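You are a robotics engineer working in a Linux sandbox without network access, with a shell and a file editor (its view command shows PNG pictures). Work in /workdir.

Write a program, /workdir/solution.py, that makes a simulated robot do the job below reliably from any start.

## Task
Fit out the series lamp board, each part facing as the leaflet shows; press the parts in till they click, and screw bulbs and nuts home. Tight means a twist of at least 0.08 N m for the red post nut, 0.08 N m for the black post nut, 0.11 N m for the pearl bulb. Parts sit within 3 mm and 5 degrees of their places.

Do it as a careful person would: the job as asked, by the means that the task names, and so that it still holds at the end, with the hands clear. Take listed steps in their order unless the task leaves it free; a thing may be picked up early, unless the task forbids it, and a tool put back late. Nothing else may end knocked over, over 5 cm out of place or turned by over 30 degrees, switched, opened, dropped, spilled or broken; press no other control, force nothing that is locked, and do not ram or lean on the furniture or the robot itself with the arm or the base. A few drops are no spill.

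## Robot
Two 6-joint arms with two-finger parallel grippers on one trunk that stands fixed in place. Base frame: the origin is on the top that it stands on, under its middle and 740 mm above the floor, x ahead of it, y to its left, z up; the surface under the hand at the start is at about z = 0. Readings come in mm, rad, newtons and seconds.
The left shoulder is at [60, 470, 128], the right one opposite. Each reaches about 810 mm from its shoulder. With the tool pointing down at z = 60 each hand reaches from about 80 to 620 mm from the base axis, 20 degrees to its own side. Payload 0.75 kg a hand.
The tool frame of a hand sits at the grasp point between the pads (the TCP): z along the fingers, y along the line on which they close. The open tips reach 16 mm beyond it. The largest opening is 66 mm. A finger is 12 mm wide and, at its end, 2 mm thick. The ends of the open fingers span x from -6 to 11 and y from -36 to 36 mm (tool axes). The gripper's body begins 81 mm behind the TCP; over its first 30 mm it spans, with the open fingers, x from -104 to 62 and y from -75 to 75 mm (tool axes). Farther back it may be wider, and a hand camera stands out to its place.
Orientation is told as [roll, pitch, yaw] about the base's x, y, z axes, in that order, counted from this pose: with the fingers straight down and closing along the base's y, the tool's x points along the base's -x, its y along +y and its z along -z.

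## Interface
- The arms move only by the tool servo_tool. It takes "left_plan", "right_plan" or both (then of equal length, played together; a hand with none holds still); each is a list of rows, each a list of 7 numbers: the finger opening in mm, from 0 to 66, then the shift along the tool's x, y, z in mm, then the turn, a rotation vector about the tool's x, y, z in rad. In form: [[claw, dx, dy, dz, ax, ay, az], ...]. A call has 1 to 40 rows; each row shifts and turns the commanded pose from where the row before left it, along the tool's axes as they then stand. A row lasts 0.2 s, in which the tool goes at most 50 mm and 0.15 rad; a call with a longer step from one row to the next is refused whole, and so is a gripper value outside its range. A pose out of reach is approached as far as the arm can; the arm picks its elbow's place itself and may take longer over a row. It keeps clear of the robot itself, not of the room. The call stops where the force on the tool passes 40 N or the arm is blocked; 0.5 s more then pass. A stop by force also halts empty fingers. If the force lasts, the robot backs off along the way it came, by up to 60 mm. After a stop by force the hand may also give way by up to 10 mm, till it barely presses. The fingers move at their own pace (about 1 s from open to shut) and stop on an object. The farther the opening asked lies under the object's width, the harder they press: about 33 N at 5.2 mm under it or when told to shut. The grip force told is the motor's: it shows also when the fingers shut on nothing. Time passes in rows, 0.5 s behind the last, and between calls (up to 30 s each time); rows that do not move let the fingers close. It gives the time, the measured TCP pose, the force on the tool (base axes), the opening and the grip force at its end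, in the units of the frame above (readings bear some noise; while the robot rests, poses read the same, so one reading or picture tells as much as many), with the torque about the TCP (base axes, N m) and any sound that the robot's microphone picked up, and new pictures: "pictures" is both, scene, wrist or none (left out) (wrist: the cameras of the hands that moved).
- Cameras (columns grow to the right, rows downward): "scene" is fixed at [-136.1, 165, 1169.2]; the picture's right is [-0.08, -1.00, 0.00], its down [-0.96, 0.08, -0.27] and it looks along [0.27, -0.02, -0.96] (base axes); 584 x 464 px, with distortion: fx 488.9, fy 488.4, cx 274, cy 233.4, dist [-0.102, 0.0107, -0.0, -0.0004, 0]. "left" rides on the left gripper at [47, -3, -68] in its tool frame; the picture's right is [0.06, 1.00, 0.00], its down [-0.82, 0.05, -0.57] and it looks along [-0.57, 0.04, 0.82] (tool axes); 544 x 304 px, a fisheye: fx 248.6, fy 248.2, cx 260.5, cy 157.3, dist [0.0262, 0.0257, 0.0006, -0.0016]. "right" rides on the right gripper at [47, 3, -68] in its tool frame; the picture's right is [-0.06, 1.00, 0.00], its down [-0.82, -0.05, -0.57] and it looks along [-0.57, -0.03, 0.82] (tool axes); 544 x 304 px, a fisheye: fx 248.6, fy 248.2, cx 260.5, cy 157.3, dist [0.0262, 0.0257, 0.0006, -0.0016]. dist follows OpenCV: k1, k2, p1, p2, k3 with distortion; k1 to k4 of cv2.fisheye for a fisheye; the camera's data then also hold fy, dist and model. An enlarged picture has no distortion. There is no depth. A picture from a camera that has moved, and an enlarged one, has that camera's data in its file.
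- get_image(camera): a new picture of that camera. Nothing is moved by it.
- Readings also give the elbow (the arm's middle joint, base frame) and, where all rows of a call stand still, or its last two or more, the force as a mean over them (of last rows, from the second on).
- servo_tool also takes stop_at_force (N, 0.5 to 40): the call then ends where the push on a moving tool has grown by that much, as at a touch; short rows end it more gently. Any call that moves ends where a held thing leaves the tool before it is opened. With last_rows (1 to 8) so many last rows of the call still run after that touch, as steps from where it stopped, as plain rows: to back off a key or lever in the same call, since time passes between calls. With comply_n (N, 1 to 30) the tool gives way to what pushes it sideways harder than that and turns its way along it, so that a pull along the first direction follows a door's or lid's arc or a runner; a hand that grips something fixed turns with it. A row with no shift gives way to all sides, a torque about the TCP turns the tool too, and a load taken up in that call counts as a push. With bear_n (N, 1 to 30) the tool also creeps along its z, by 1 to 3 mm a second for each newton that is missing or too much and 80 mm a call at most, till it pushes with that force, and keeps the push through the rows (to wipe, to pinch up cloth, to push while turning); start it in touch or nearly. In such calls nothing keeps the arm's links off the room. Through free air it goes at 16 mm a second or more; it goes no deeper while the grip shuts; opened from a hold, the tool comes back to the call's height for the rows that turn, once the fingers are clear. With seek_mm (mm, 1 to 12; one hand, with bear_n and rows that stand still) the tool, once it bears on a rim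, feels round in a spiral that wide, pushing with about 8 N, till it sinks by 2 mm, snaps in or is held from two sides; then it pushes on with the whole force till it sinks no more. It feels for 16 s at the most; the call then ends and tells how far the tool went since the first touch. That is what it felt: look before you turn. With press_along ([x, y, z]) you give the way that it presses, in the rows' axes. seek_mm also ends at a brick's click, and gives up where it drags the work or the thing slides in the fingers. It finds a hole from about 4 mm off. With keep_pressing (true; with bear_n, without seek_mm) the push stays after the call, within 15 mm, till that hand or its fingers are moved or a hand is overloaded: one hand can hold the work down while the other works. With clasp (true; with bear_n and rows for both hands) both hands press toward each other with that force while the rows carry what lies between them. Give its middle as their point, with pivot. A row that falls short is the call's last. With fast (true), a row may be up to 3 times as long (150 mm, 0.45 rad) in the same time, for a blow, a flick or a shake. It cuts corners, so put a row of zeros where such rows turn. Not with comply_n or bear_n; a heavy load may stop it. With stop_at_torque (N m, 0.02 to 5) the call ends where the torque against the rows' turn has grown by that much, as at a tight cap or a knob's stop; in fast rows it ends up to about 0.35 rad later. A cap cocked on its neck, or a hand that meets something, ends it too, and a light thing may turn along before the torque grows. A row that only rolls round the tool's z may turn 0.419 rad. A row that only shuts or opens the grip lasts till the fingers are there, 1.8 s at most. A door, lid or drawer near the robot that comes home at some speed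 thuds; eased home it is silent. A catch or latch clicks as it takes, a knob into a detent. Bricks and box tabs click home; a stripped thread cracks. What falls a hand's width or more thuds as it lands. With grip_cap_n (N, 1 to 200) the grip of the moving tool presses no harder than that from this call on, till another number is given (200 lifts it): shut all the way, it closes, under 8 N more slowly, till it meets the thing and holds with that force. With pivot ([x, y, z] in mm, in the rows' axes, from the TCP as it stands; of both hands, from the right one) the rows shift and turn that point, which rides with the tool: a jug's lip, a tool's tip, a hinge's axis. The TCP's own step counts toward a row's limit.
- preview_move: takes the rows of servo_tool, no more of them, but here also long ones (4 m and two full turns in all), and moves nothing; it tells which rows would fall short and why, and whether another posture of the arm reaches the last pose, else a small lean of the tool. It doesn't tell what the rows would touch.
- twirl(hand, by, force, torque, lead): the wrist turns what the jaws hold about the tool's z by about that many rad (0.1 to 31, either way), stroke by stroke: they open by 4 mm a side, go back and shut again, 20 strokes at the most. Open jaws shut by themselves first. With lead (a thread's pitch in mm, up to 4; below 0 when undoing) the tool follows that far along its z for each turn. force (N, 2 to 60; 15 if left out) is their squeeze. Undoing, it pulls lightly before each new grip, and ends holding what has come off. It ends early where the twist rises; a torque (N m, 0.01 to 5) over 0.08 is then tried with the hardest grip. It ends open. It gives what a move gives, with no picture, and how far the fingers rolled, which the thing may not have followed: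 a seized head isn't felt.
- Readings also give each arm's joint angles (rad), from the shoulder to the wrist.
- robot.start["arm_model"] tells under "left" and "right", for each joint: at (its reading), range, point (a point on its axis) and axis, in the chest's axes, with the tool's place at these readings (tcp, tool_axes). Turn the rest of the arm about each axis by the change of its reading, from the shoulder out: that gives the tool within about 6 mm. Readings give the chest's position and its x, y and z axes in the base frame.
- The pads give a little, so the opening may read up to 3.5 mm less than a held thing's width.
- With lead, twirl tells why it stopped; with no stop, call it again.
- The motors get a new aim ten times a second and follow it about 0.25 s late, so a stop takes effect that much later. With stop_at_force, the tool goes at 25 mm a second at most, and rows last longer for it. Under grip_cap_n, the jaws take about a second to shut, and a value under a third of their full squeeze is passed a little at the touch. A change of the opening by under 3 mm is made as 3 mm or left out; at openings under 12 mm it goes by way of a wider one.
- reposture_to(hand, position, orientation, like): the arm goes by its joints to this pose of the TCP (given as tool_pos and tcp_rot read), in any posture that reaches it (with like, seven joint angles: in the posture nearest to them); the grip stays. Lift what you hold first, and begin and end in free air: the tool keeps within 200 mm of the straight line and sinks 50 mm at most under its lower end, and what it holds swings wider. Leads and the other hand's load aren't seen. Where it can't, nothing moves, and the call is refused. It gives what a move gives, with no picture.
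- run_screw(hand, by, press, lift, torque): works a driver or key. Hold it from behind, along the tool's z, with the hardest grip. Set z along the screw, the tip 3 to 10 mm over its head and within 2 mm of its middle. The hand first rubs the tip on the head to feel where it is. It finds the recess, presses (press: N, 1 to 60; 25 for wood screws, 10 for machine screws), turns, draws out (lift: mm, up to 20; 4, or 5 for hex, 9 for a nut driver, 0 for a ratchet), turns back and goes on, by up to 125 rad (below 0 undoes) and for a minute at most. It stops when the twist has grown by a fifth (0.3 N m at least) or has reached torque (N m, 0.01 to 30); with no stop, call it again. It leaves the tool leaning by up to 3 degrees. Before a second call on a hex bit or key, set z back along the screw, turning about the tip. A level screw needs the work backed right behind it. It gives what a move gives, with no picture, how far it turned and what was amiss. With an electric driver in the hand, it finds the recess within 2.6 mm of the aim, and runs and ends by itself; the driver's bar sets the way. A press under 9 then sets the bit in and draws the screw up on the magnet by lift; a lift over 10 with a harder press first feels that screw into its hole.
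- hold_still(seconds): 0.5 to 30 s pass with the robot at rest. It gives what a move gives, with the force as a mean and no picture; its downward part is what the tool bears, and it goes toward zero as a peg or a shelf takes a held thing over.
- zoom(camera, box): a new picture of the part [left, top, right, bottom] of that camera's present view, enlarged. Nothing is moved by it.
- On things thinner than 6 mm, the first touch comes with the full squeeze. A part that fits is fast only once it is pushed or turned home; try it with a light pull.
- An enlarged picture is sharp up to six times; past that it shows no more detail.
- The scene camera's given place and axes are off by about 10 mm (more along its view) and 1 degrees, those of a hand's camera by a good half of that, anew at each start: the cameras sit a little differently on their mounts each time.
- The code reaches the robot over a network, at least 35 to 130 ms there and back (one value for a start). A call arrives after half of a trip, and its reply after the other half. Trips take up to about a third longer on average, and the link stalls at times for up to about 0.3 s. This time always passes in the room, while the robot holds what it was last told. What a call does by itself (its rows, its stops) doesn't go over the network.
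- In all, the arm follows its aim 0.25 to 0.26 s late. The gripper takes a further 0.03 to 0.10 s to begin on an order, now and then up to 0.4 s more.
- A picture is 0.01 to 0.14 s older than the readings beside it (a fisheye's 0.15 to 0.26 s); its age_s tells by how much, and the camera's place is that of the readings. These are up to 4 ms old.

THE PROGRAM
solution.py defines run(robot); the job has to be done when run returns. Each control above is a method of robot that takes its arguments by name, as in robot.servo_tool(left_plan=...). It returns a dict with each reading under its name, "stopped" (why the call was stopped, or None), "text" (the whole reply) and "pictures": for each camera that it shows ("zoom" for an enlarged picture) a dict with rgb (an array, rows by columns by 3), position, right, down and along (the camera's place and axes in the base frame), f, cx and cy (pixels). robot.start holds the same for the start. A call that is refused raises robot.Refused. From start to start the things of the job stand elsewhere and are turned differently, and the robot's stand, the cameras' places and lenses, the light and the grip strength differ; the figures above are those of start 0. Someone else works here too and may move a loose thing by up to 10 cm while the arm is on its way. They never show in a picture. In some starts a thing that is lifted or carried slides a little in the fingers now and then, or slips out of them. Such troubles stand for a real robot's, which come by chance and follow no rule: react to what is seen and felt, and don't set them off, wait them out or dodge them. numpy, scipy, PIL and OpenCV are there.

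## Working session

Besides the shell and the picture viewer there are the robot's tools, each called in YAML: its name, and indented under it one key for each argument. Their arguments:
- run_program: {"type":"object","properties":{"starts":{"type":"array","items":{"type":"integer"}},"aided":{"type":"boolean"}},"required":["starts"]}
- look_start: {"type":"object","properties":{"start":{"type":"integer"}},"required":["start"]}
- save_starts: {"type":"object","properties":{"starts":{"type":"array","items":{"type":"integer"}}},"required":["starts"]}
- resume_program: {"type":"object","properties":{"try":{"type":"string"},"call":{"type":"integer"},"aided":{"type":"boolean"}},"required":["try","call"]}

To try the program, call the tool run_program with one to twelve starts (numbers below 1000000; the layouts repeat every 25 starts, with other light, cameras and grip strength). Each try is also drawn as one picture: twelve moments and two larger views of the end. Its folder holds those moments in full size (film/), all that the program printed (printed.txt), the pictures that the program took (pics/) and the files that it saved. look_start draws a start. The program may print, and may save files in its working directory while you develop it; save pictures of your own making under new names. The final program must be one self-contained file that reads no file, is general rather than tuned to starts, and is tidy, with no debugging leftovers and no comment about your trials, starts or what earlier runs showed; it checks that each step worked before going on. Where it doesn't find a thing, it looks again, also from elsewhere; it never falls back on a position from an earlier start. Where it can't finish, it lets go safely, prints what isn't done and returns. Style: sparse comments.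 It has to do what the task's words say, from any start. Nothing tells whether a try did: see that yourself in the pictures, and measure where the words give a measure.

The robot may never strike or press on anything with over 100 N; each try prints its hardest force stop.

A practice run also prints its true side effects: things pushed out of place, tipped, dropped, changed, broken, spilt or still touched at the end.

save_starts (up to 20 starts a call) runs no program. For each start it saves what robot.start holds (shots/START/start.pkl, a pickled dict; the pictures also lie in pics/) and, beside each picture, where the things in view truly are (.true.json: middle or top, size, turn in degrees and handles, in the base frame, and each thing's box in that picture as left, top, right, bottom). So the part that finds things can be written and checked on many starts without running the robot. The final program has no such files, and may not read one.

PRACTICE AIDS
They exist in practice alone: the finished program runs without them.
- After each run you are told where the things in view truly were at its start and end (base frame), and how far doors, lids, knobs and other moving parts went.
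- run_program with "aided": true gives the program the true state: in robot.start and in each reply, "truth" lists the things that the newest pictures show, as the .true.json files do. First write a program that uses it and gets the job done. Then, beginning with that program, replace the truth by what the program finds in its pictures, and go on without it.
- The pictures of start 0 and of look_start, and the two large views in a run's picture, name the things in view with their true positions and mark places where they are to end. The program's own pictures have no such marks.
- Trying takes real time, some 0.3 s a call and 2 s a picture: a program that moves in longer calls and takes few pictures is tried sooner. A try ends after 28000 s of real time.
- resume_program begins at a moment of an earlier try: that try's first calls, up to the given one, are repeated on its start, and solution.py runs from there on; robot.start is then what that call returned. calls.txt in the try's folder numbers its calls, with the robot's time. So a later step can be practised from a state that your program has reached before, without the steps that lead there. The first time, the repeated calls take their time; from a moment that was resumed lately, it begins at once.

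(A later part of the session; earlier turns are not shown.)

View /workdir/pics/m.png

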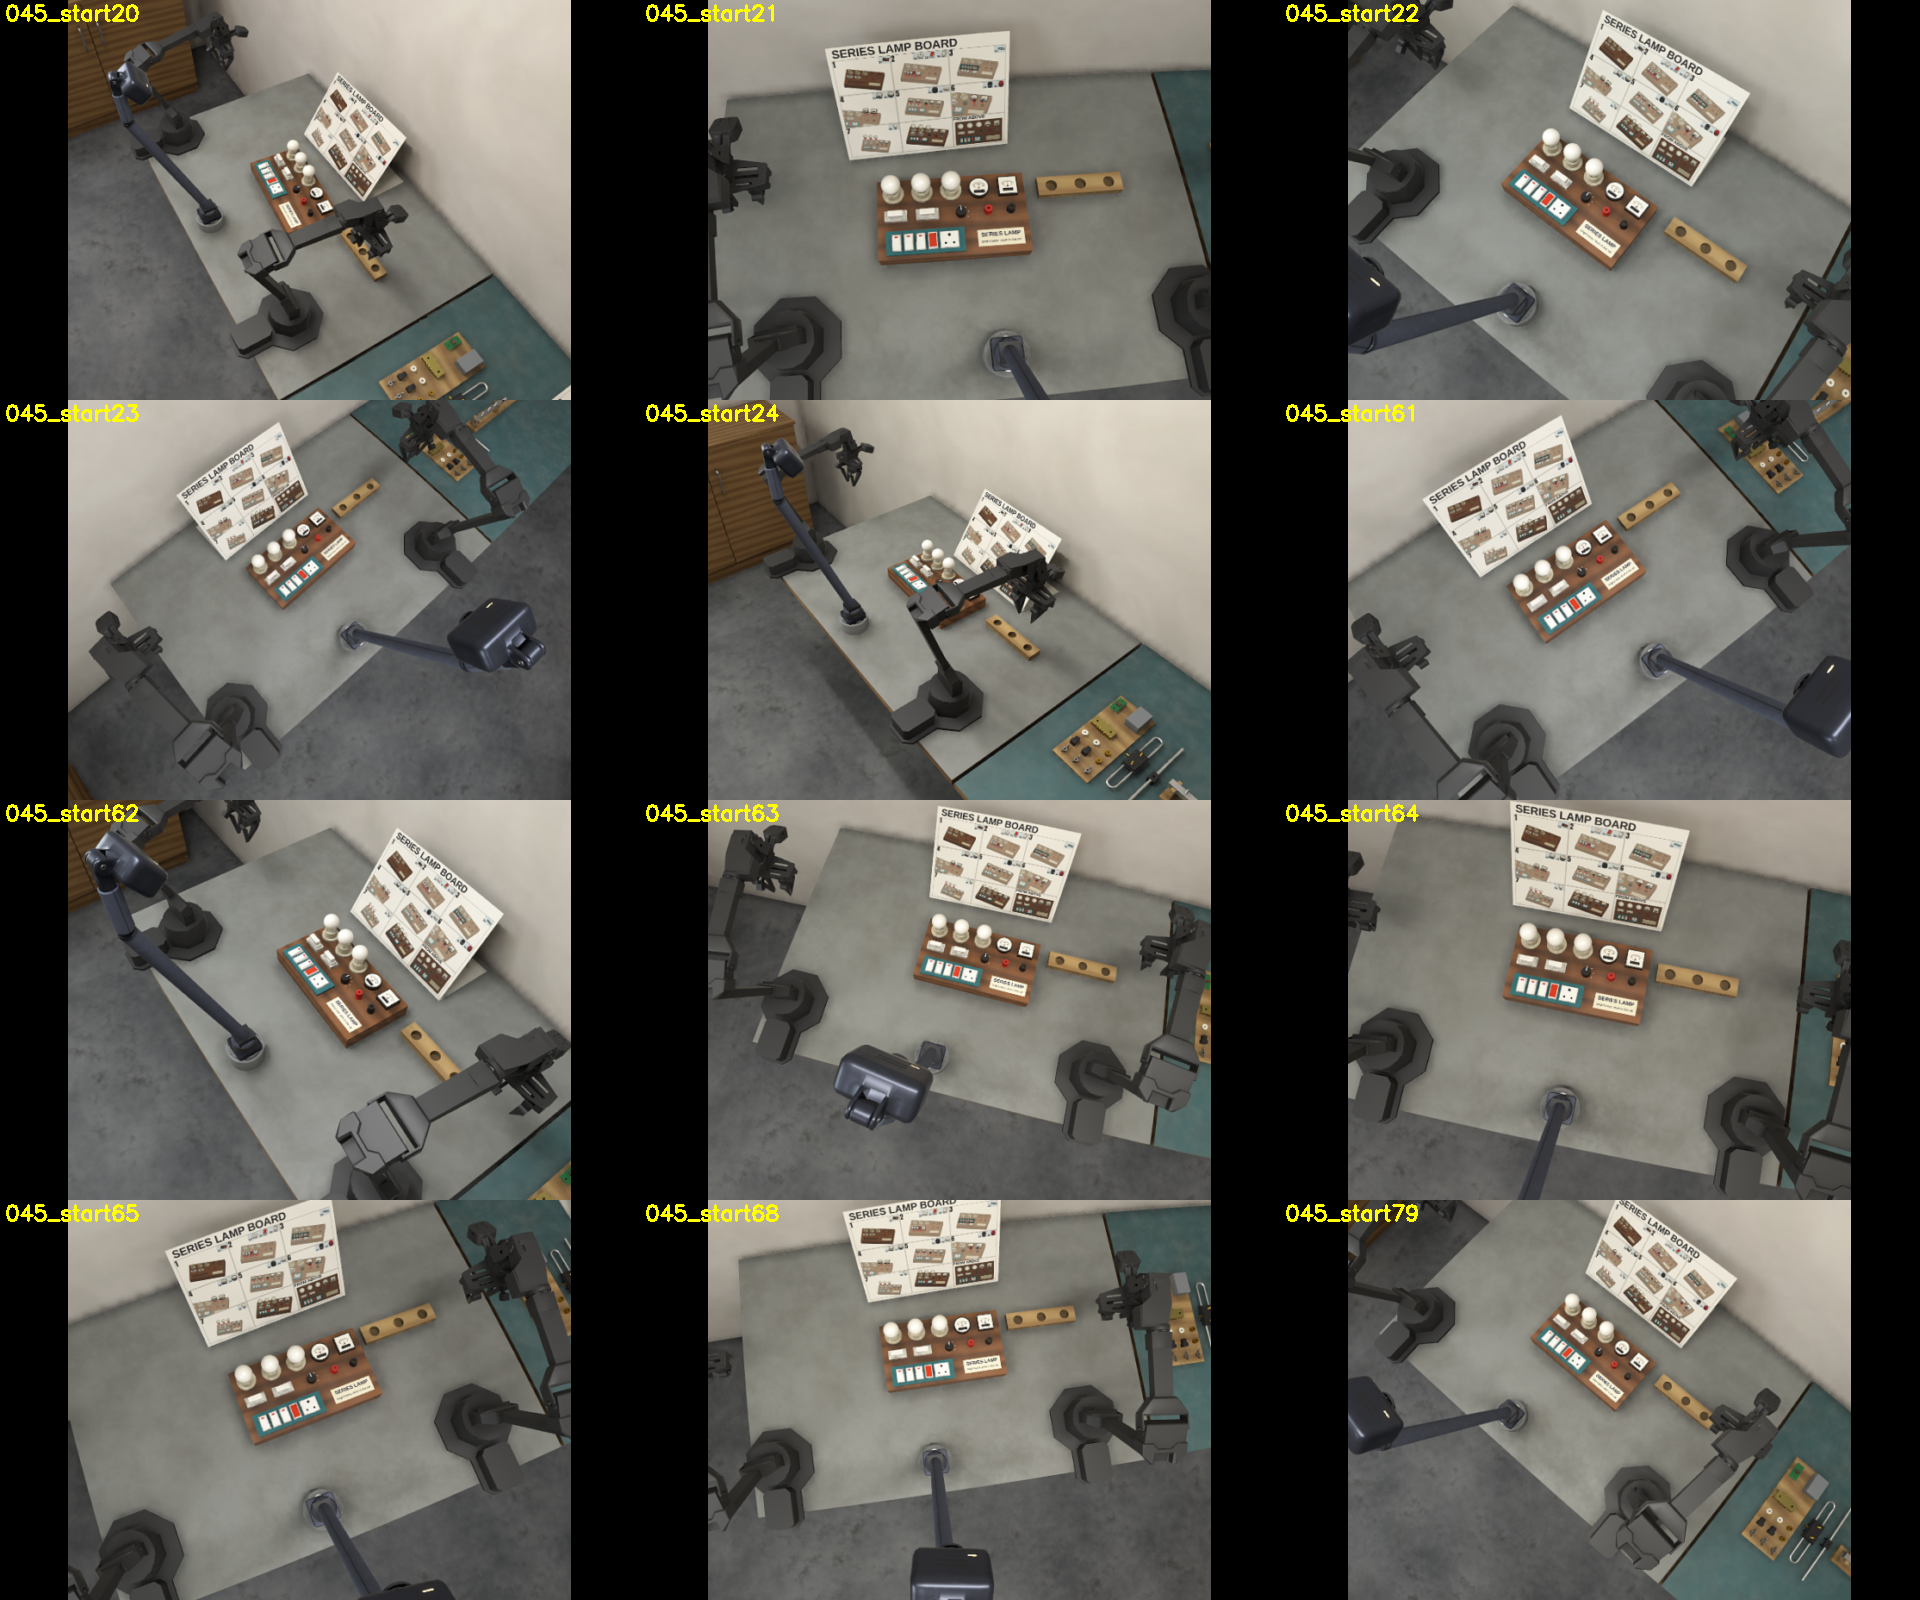

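```bash
cd /workdir && for d in runs/045_start*; do echo "$d $(ls $d/pics/*.png | wc -l) $(ls $d)" | tr '\n' ' '; echo; done; ls runs/045_start68/pics | head -8; cat runs/045_start68/pics/$(ls runs/045_start68/pics | grep json | sed -n 30p) | cut -c1-600; awk '{print $4}' runs/045_start68/calls.txt | sort | uniq -c; grep -c zoom runs/045_start*/calls.txt
```

```text
runs/045_start20 110 calls.txt film film.png pics printed.txt solution.py 
runs/045_start21 115 calls.txt film film.png pics printed.txt solution.py 
runs/045_start22 109 calls.txt film film.png pics printed.txt solution.py 
runs/045_start23 166 calls.txt film film.png pics printed.txt solution.py 
runs/045_start24 102 calls.txt film film.png pics printed.txt solution.py 
runs/045_start61 109 calls.txt film film.png pics printed.txt solution.py 
runs/045_start62 121 calls.txt film film.png pics printed.txt solution.py 
runs/045_start63 101 calls.txt film film.png pics printed.txt solution.py 
runs/045_start64 107 calls.txt film film.png pics printed.txt solution.py 
runs/045_start65 98 calls.txt film film.png pics printed.txt solution.py 
runs/045_start68 182 calls.txt film film.png pics printed.txt solution.py 
runs/045_start79 106 calls.txt film film.png pics printed.txt solution.py 
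000_left.json
000_left.png
000_right.json
000_right.png
000_scene.json
000_scene.png
007_scene.json
007_scene.png
{"position": [250.6, 441.4, 361.2], "right": [-0.5888, -0.8083, -0.0024], "down": [-0.6255, 0.4538, 0.6347], "along": [-0.5119, 0.3752, -0.7727], "f": 467.3, "cx": 293.3, "cy": 375.3, "age_s": 0.196}
     29 get_image
      1 preview_move
     32 reposture_to
    612 servo_tool
    150 zoom
runs/045_start20/calls.txt:78
runs/045_start21/calls.txt:83
runs/045_start22/calls.txt:77
runs/045_start23/calls.txt:134
runs/045_start24/calls.txt:69
runs/045_start61/calls.txt:76
runs/045_start62/calls.txt:89
runs/045_start63/calls.txt:69
runs/045_start64/calls.txt:75
runs/045_start65/calls.txt:66
runs/045_start68/calls.txt:150
runs/045_start79/calls.txt:74
```

```bash
cd /workdir && cat > dev/cs.py <<'E'
import sys,glob,cv2,numpy as np
run,a,b=sys.argv[1],int(sys.argv[2]),int(sys.argv[3]); s=int(sys.argv[4]) if len(sys.argv)>4 else 128; n=1920//s
fs=[f for f in sorted(glob.glob(f'runs/{run}/pics/*.png')) if a<=int(f.split('/')[-1].split('_')[0])<=b]
ims=[]
for f in fs:
    im=cv2.imread(f)
    if im.shape[0]!=im.shape[1] and len(sys.argv)<6: continue
    im=cv2.resize(im,(s,s),interpolation=cv2.INTER_AREA); cv2.putText(im,f.split('/')[-1][:5],(2,12),0,0.42,(0,255,255),1); ims.append(im)
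while len(ims)%n: ims.append(ims[0]*0)
cv2.imwrite('pics/m.png',np.vstack([np.hstack(ims[i:i+n]) for i in range(0,len(ims),n)]))
E
python3 dev/cs.py 045_start68 25 900
```

```text
(no output)
```

View /workdir/pics/m.png

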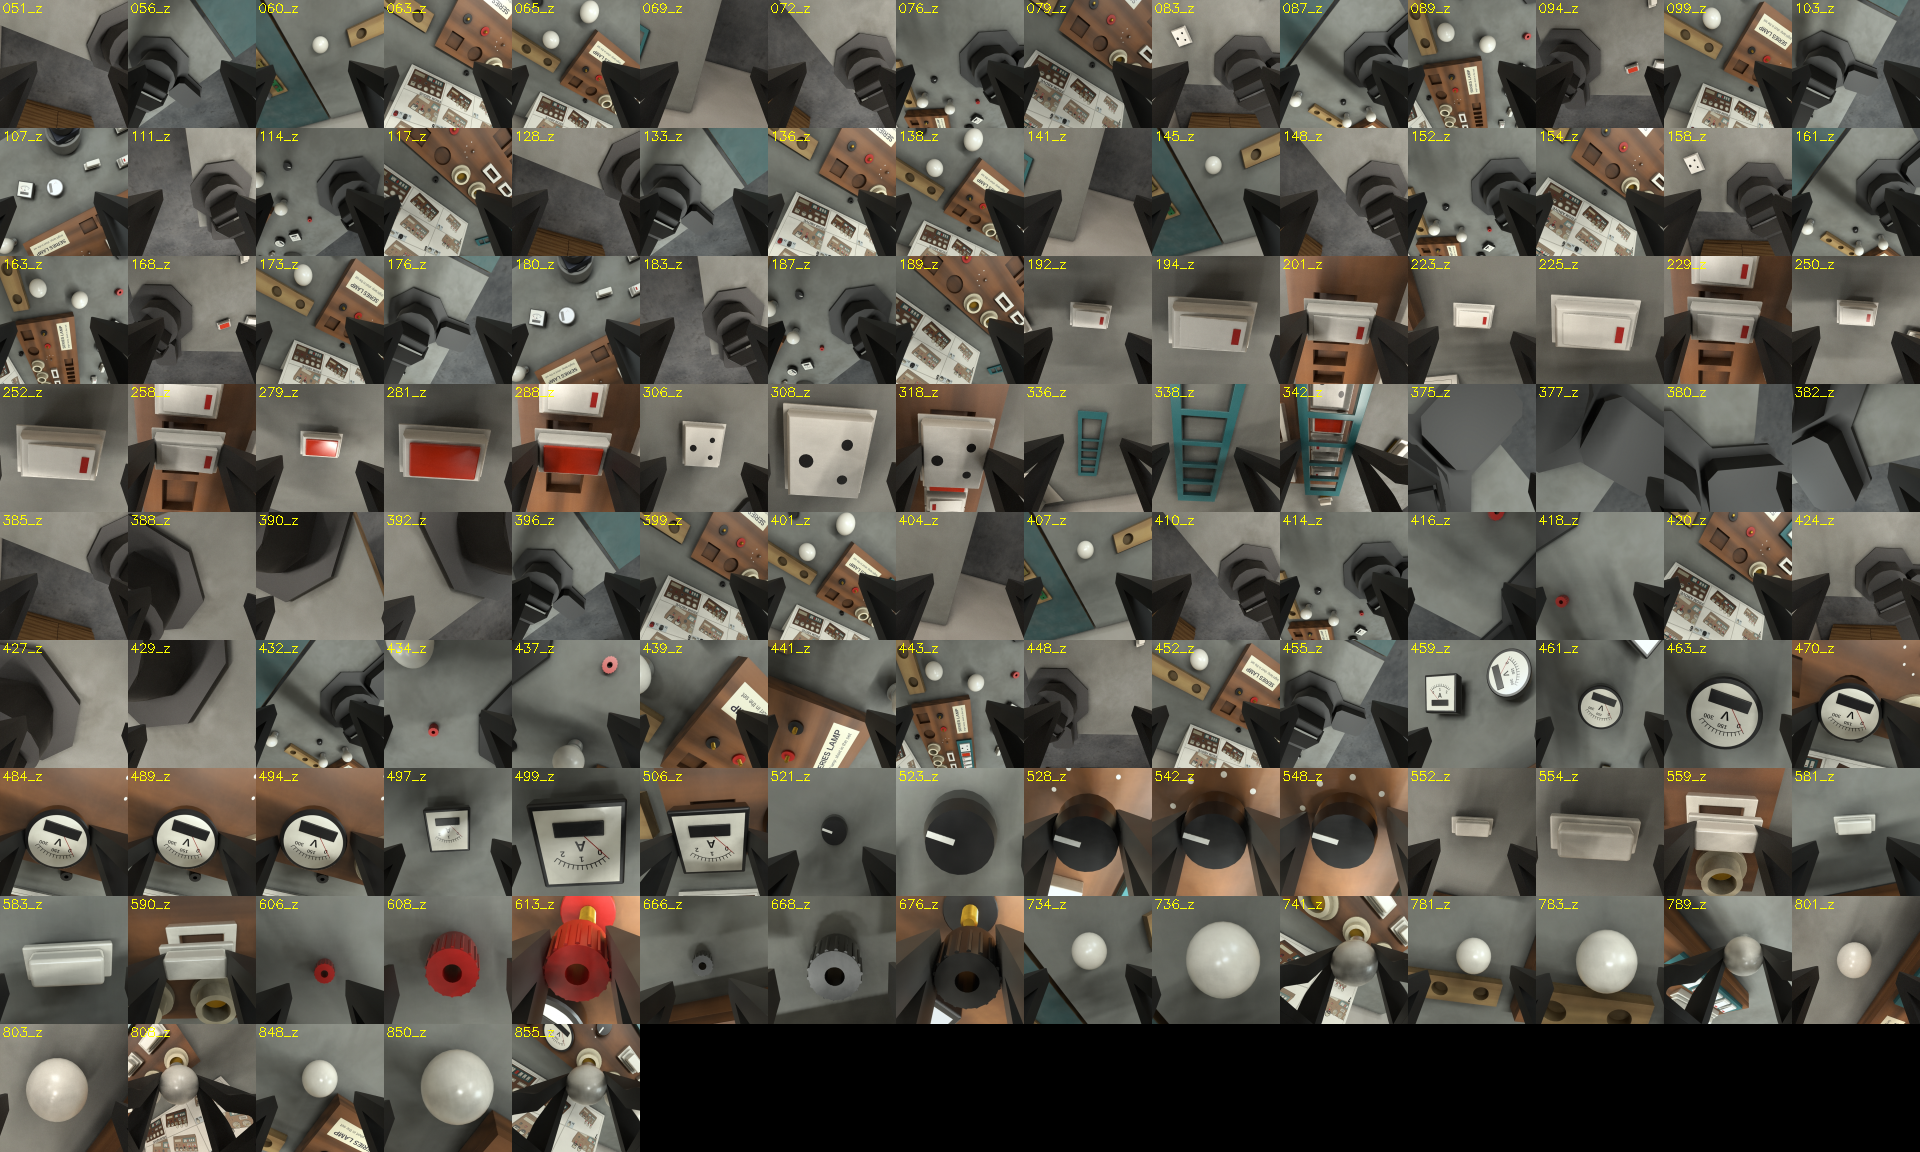

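```bash
cd /workdir && md5sum solution.py final_v1.py && wc -l solution.py && ls | head -100 && ls -d */045* 2>/dev/null; cat dev/cs.py
```

```text
834bfa5036f4295ecd1a994354dad35d  solution.py
834bfa5036f4295ecd1a994354dad35d  final_v1.py
2499 solution.py
__pycache__
dev
final.py
final_v1.py
mk.sh
pics
res.sh
runs
shots
solution.py
src
src_bak10
src_bak11
src_bak12
src_bak6
src_bak7
src_bak8
src_bak9
src_ctx1
start0
truthlist.py
runs/045_start20
runs/045_start21
runs/045_start22
runs/045_start23
runs/045_start24
runs/045_start61
runs/045_start62
runs/045_start63
runs/045_start64
runs/045_start65
runs/045_start68
runs/045_start79
import sys,glob,cv2,numpy as np
run,a,b=sys.argv[1],int(sys.argv[2]),int(sys.argv[3]); s=int(sys.argv[4]) if len(sys.argv)>4 else 128; n=1920//s
fs=[f for f in sorted(glob.glob(f'runs/{run}/pics/*.png')) if a<=int(f.split('/')[-1].split('_')[0])<=b]
ims=[]
for f in fs:
    im=cv2.imread(f)
    if im.shape[0]!=im.shape[1] and len(sys.argv)<6: continue
    im=cv2.resize(im,(s,s),interpolation=cv2.INTER_AREA); cv2.putText(im,f.split('/')[-1][:5],(2,12),0,0.42,(0,255,255),1); ims.append(im)
while len(ims)%n: ims.append(ims[0]*0)
cv2.imwrite('pics/m.png',np.vstack([np.hstack(ims[i:i+n]) for i in range(0,len(ims),n)]))
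```

```bash
cd /workdir && for r in runs/045_start*; do echo "$r calls=$(wc -l < $r/calls.txt) pics=$(ls $r/pics/*.png | wc -l) last=$(tail -1 $r/calls.txt) printed=$(wc -c < $r/printed.txt)"; done; ls runs/045_start22; head -30 runs/045_start22/calls.txt
```

```text
runs/045_start20 calls=681 pics=110 last=681 1272.2 s servo_tool printed=0
runs/045_start21 calls=725 pics=115 last=725 1281.7 s servo_tool printed=0
runs/045_start22 calls=684 pics=109 last=684 1175.7 s servo_tool printed=0
runs/045_start23 calls=841 pics=166 last=841 1776.1 s servo_tool printed=0
runs/045_start24 calls=686 pics=102 last=686 1214.3 s servo_tool printed=0
runs/045_start61 calls=681 pics=109 last=681 1226.6 s servo_tool printed=0
runs/045_start62 calls=732 pics=121 last=732 1418.9 s servo_tool printed=0
runs/045_start63 calls=653 pics=101 last=653 1119.0 s servo_tool printed=0
runs/045_start64 calls=683 pics=107 last=683 1198.2 s servo_tool printed=0
runs/045_start65 calls=610 pics=98 last=610 1062.0 s servo_tool printed=0
runs/045_start68 calls=824 pics=182 last=824 1897.6 s servo_tool printed=0
runs/045_start79 calls=674 pics=106 last=674 1188.3 s servo_tool printed=0
calls.txt
film
film.png
pics
printed.txt
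solution.py
1 1.1 s reposture_to
2 5.9 s servo_tool
3 6.7 s reposture_to
4 15.3 s servo_tool
5 15.3 s get_image
6 15.7 s zoom
7 22.6 s servo_tool
8 22.7 s get_image
9 26.2 s servo_tool
10 26.2 s get_image
11 30.3 s servo_tool
12 30.4 s get_image
13 37.3 s servo_tool
14 37.3 s get_image
15 41.7 s servo_tool
16 41.7 s get_image
17 47.1 s servo_tool
18 52.9 s servo_tool
19 53.0 s get_image
20 56.7 s servo_tool
21 56.8 s get_image
22 60.9 s servo_tool
23 60.9 s get_image
24 67.6 s servo_tool
25 67.6 s get_image
26 73.6 s servo_tool
27 73.7 s get_image
28 79.5 s servo_tool
29 79.5 s zoom
30 81.5 s zoom
```

```bash
cd /workdir && for s in 20 21 22 23 24 61 62 63 64 65 79; do python3 dev/cs.py 045_start$s 0 5000 128 && cp pics/m.png pics/cs045_$s.png; done; python3 -c "
import cv2,glob
for f in sorted(glob.glob('pics/cs045_*.png')): print(f, cv2.imread(f).shape)"
```

```text
pics/cs045_20.png (640, 1920, 3)
pics/cs045_21.png (640, 1920, 3)
pics/cs045_22.png (640, 1920, 3)
pics/cs045_23.png (1024, 1920, 3)
pics/cs045_24.png (512, 1920, 3)
pics/cs045_61.png (640, 1920, 3)
pics/cs045_62.png (768, 1920, 3)
pics/cs045_63.png (640, 1920, 3)
pics/cs045_64.png (640, 1920, 3)
pics/cs045_65.png (512, 1920, 3)
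pics/cs045_79.png (640, 1920, 3)
```

View /workdir/pics/cs045_23.png

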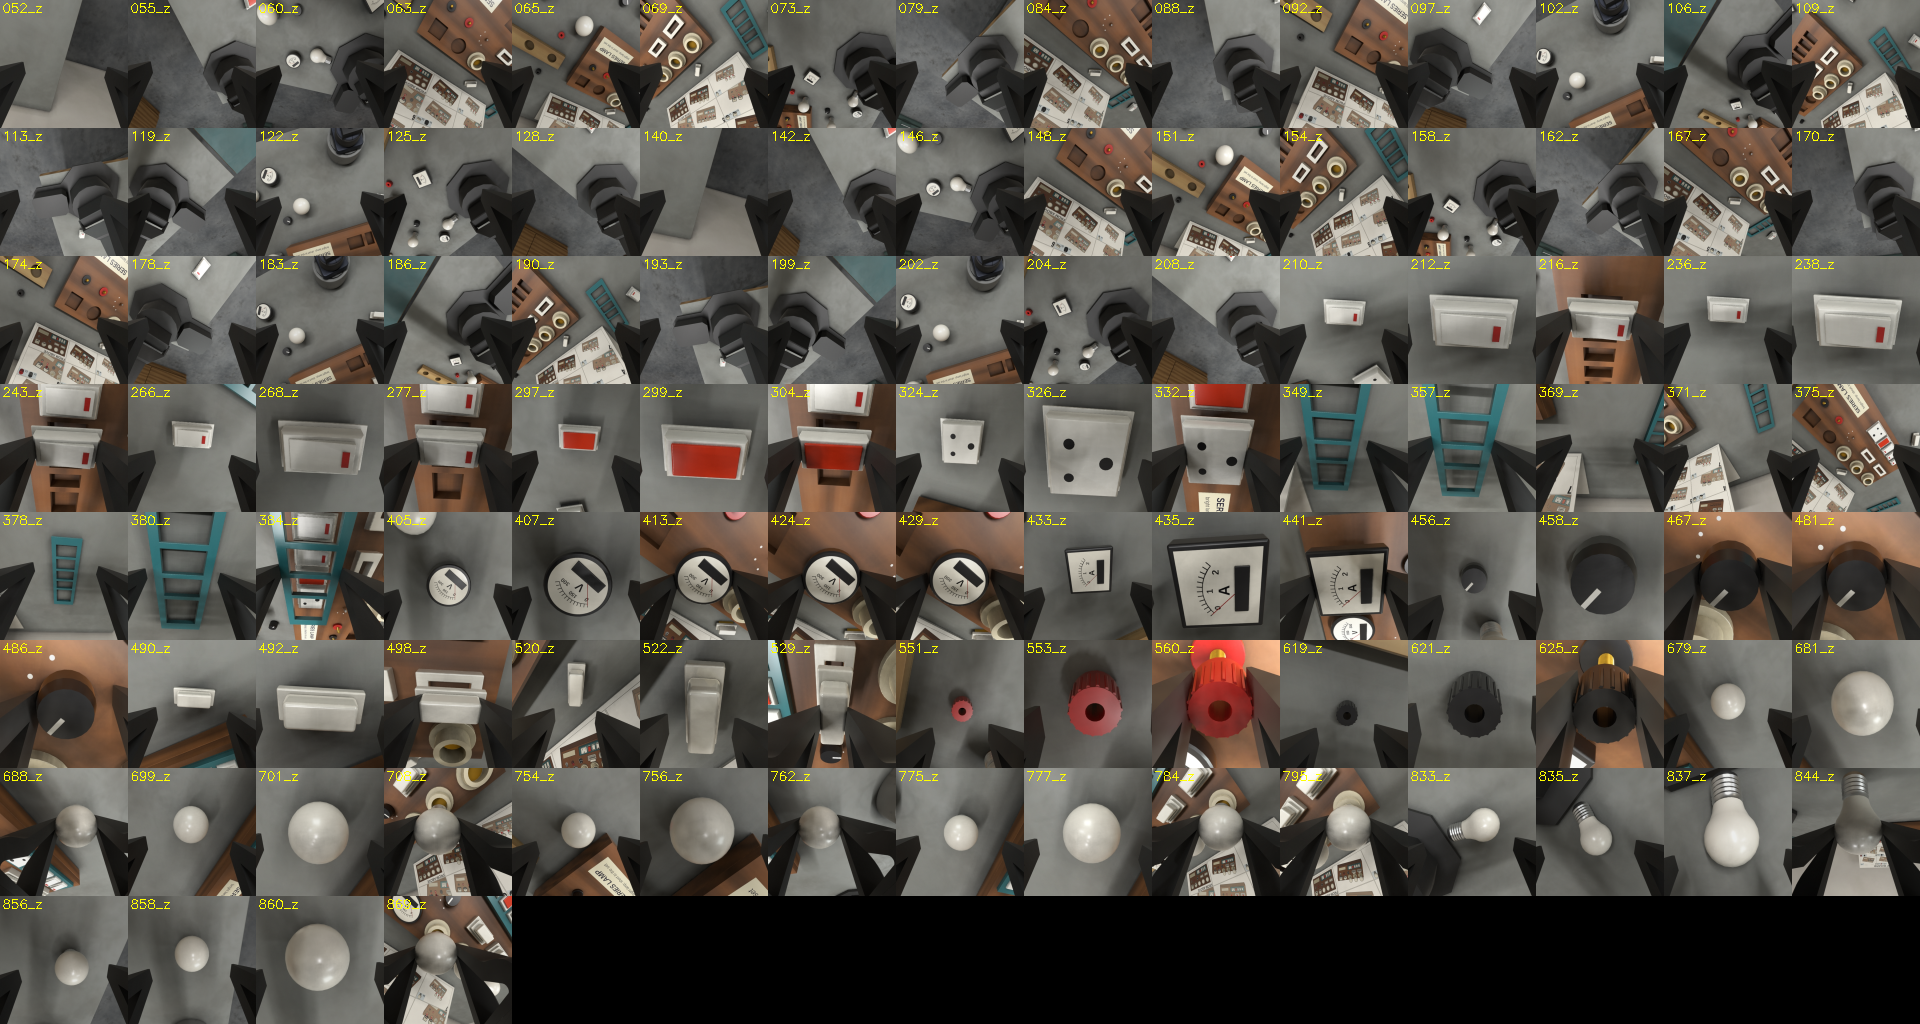

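View /workdir/pics/cs045_62.png

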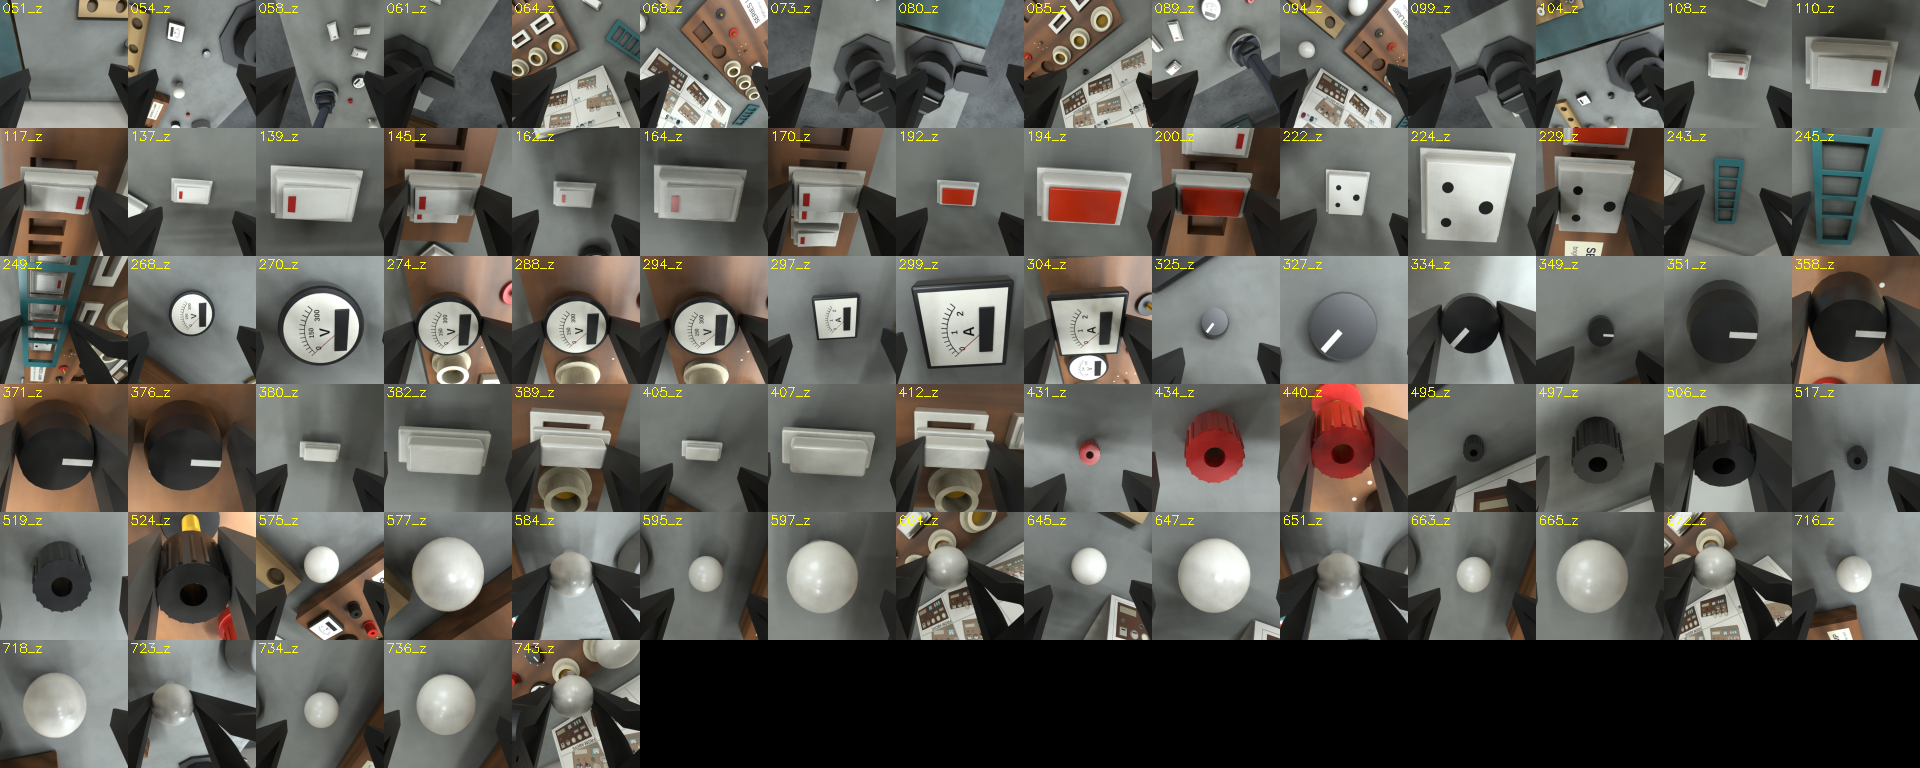

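View /workdir/pics/cs045_22.png

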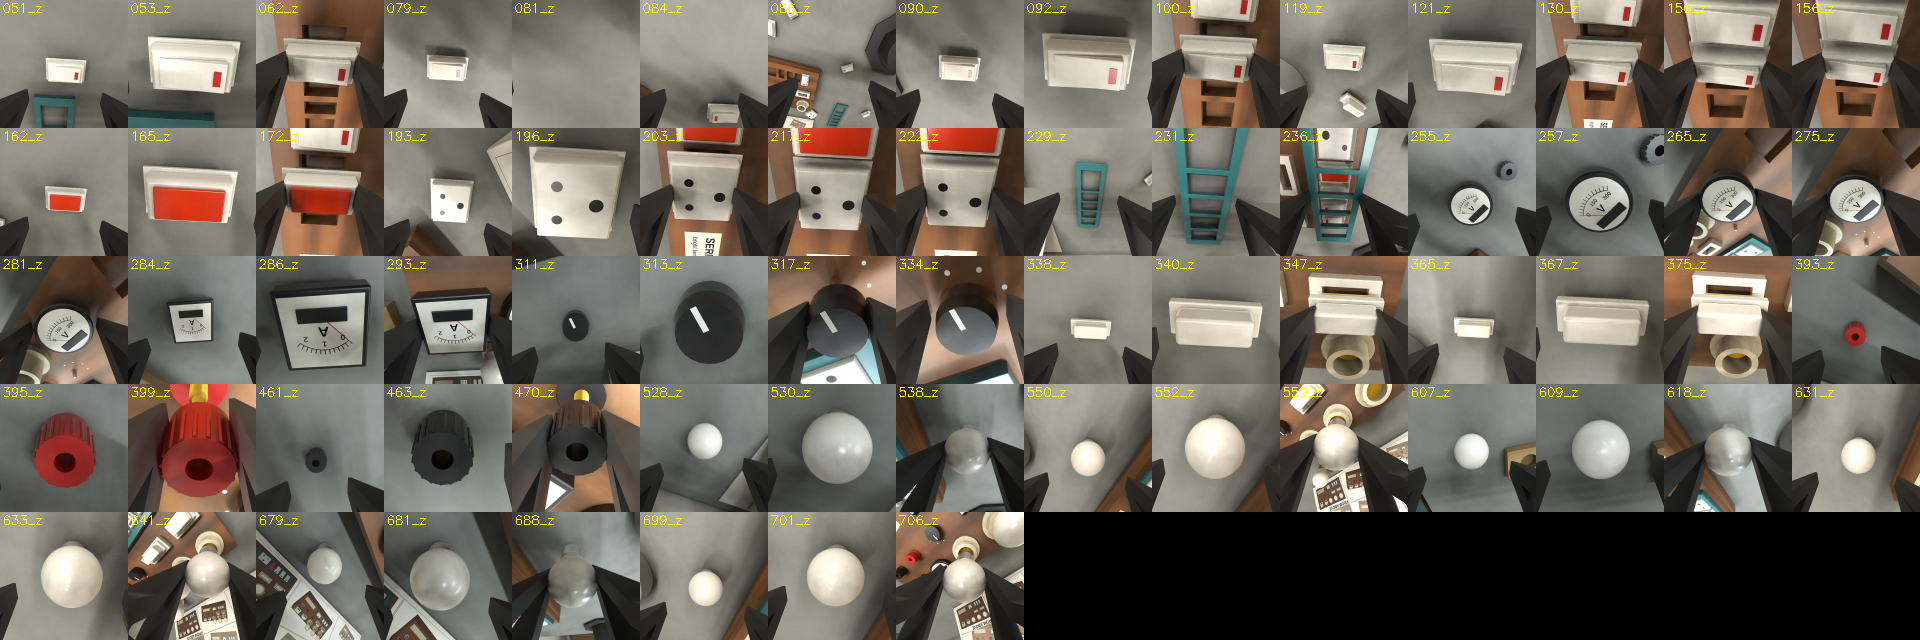

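View /workdir/pics/cs045_21.png

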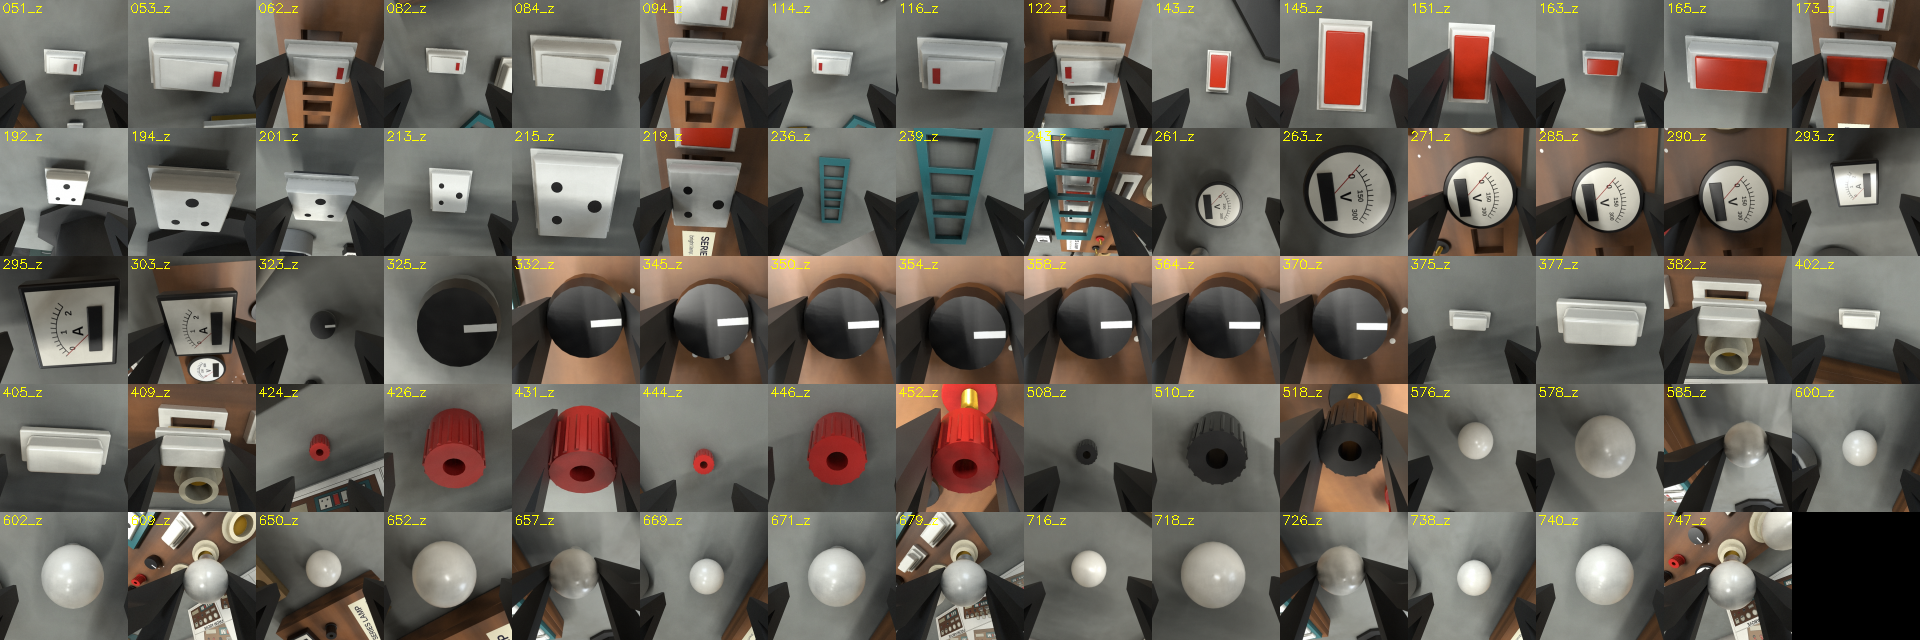

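```bash
cd /workdir && sed -n 325,375p runs/045_start23/calls.txt | tr '\n' ';'; echo; ls runs/045_start23/pics | grep png | awk -F_ '$1>=340 && $1<=390' | tr '\n' ' '; echo; sed -n 70,92p runs/045_start22/calls.txt | tr '\n' ';'; python3 dev/cs.py 045_start23 340 390 320 all && cp pics/m.png pics/cs045_23b.png
python3 - <<'E'
import cv2,numpy as np
a=[cv2.imread(f'pics/cs045_{s}.png') for s in (20,24,61)]
b=[cv2.imread(f'pics/cs045_{s}.png') for s in (63,64)]
c=[cv2.imread(f'pics/cs045_{s}.png') for s in (65,79)]
bar=np.full((12,1920,3),255,np.uint8)
for n,l in (('a',a),('b',b),('c',c)):
    cv2.imwrite(f'pics/cs045_grp_{n}.png',np.vstack(sum([[x,bar] for x in l],[])))
E
```

```text
325 849.0 s servo_tool;326 856.2 s servo_tool;327 856.3 s zoom;328 863.7 s servo_tool;329 867.3 s servo_tool;330 867.3 s zoom;331 870.0 s servo_tool;332 870.0 s zoom;333 871.3 s servo_tool;334 872.8 s servo_tool;335 881.4 s servo_tool;336 881.5 s zoom;337 881.7 s get_image;338 882.8 s servo_tool;339 883.8 s servo_tool;340 884.7 s servo_tool;341 885.7 s servo_tool;342 886.7 s servo_tool;343 887.6 s servo_tool;344 888.6 s servo_tool;345 889.6 s servo_tool;346 890.6 s servo_tool;347 891.6 s servo_tool;348 892.5 s servo_tool;349 893.5 s servo_tool;350 895.7 s servo_tool;351 896.5 s reposture_to;352 897.5 s servo_tool;353 898.9 s servo_tool;354 906.4 s servo_tool;355 912.8 s servo_tool;356 912.9 s zoom;357 914.7 s servo_tool;358 914.8 s zoom;359 916.1 s servo_tool;360 917.0 s servo_tool;361 918.7 s servo_tool;362 927.4 s servo_tool;363 932.2 s servo_tool;364 932.3 s zoom;365 932.5 s get_image;366 933.5 s servo_tool;367 934.5 s servo_tool;368 935.5 s servo_tool;369 936.4 s servo_tool;370 937.5 s servo_tool;371 938.4 s servo_tool;372 940.6 s servo_tool;373 945.3 s servo_tool;374 946.1 s reposture_to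;375 946.2 s zoom;
349_zoom.png 357_zoom.png 369_zoom.png 371_zoom.png 375_zoom.png 378_zoom.png 380_zoom.png 384_zoom.png 385_left.png 
70 146.6 s servo_tool;71 146.7 s zoom;72 148.4 s servo_tool;73 148.5 s zoom;74 149.7 s servo_tool;75 150.8 s servo_tool;76 151.8 s servo_tool;77 152.7 s servo_tool;78 154.4 s servo_tool;79 162.0 s servo_tool;80 162.1 s zoom;81 162.3 s get_image;82 163.4 s servo_tool;83 164.3 s servo_tool;84 165.3 s servo_tool;85 166.3 s servo_tool;86 167.2 s servo_tool;87 168.2 s servo_tool;88 169.2 s servo_tool;89 170.2 s servo_tool;90 171.2 s servo_tool;91 173.3 s servo_tool;92 174.1 s reposture_to;
```

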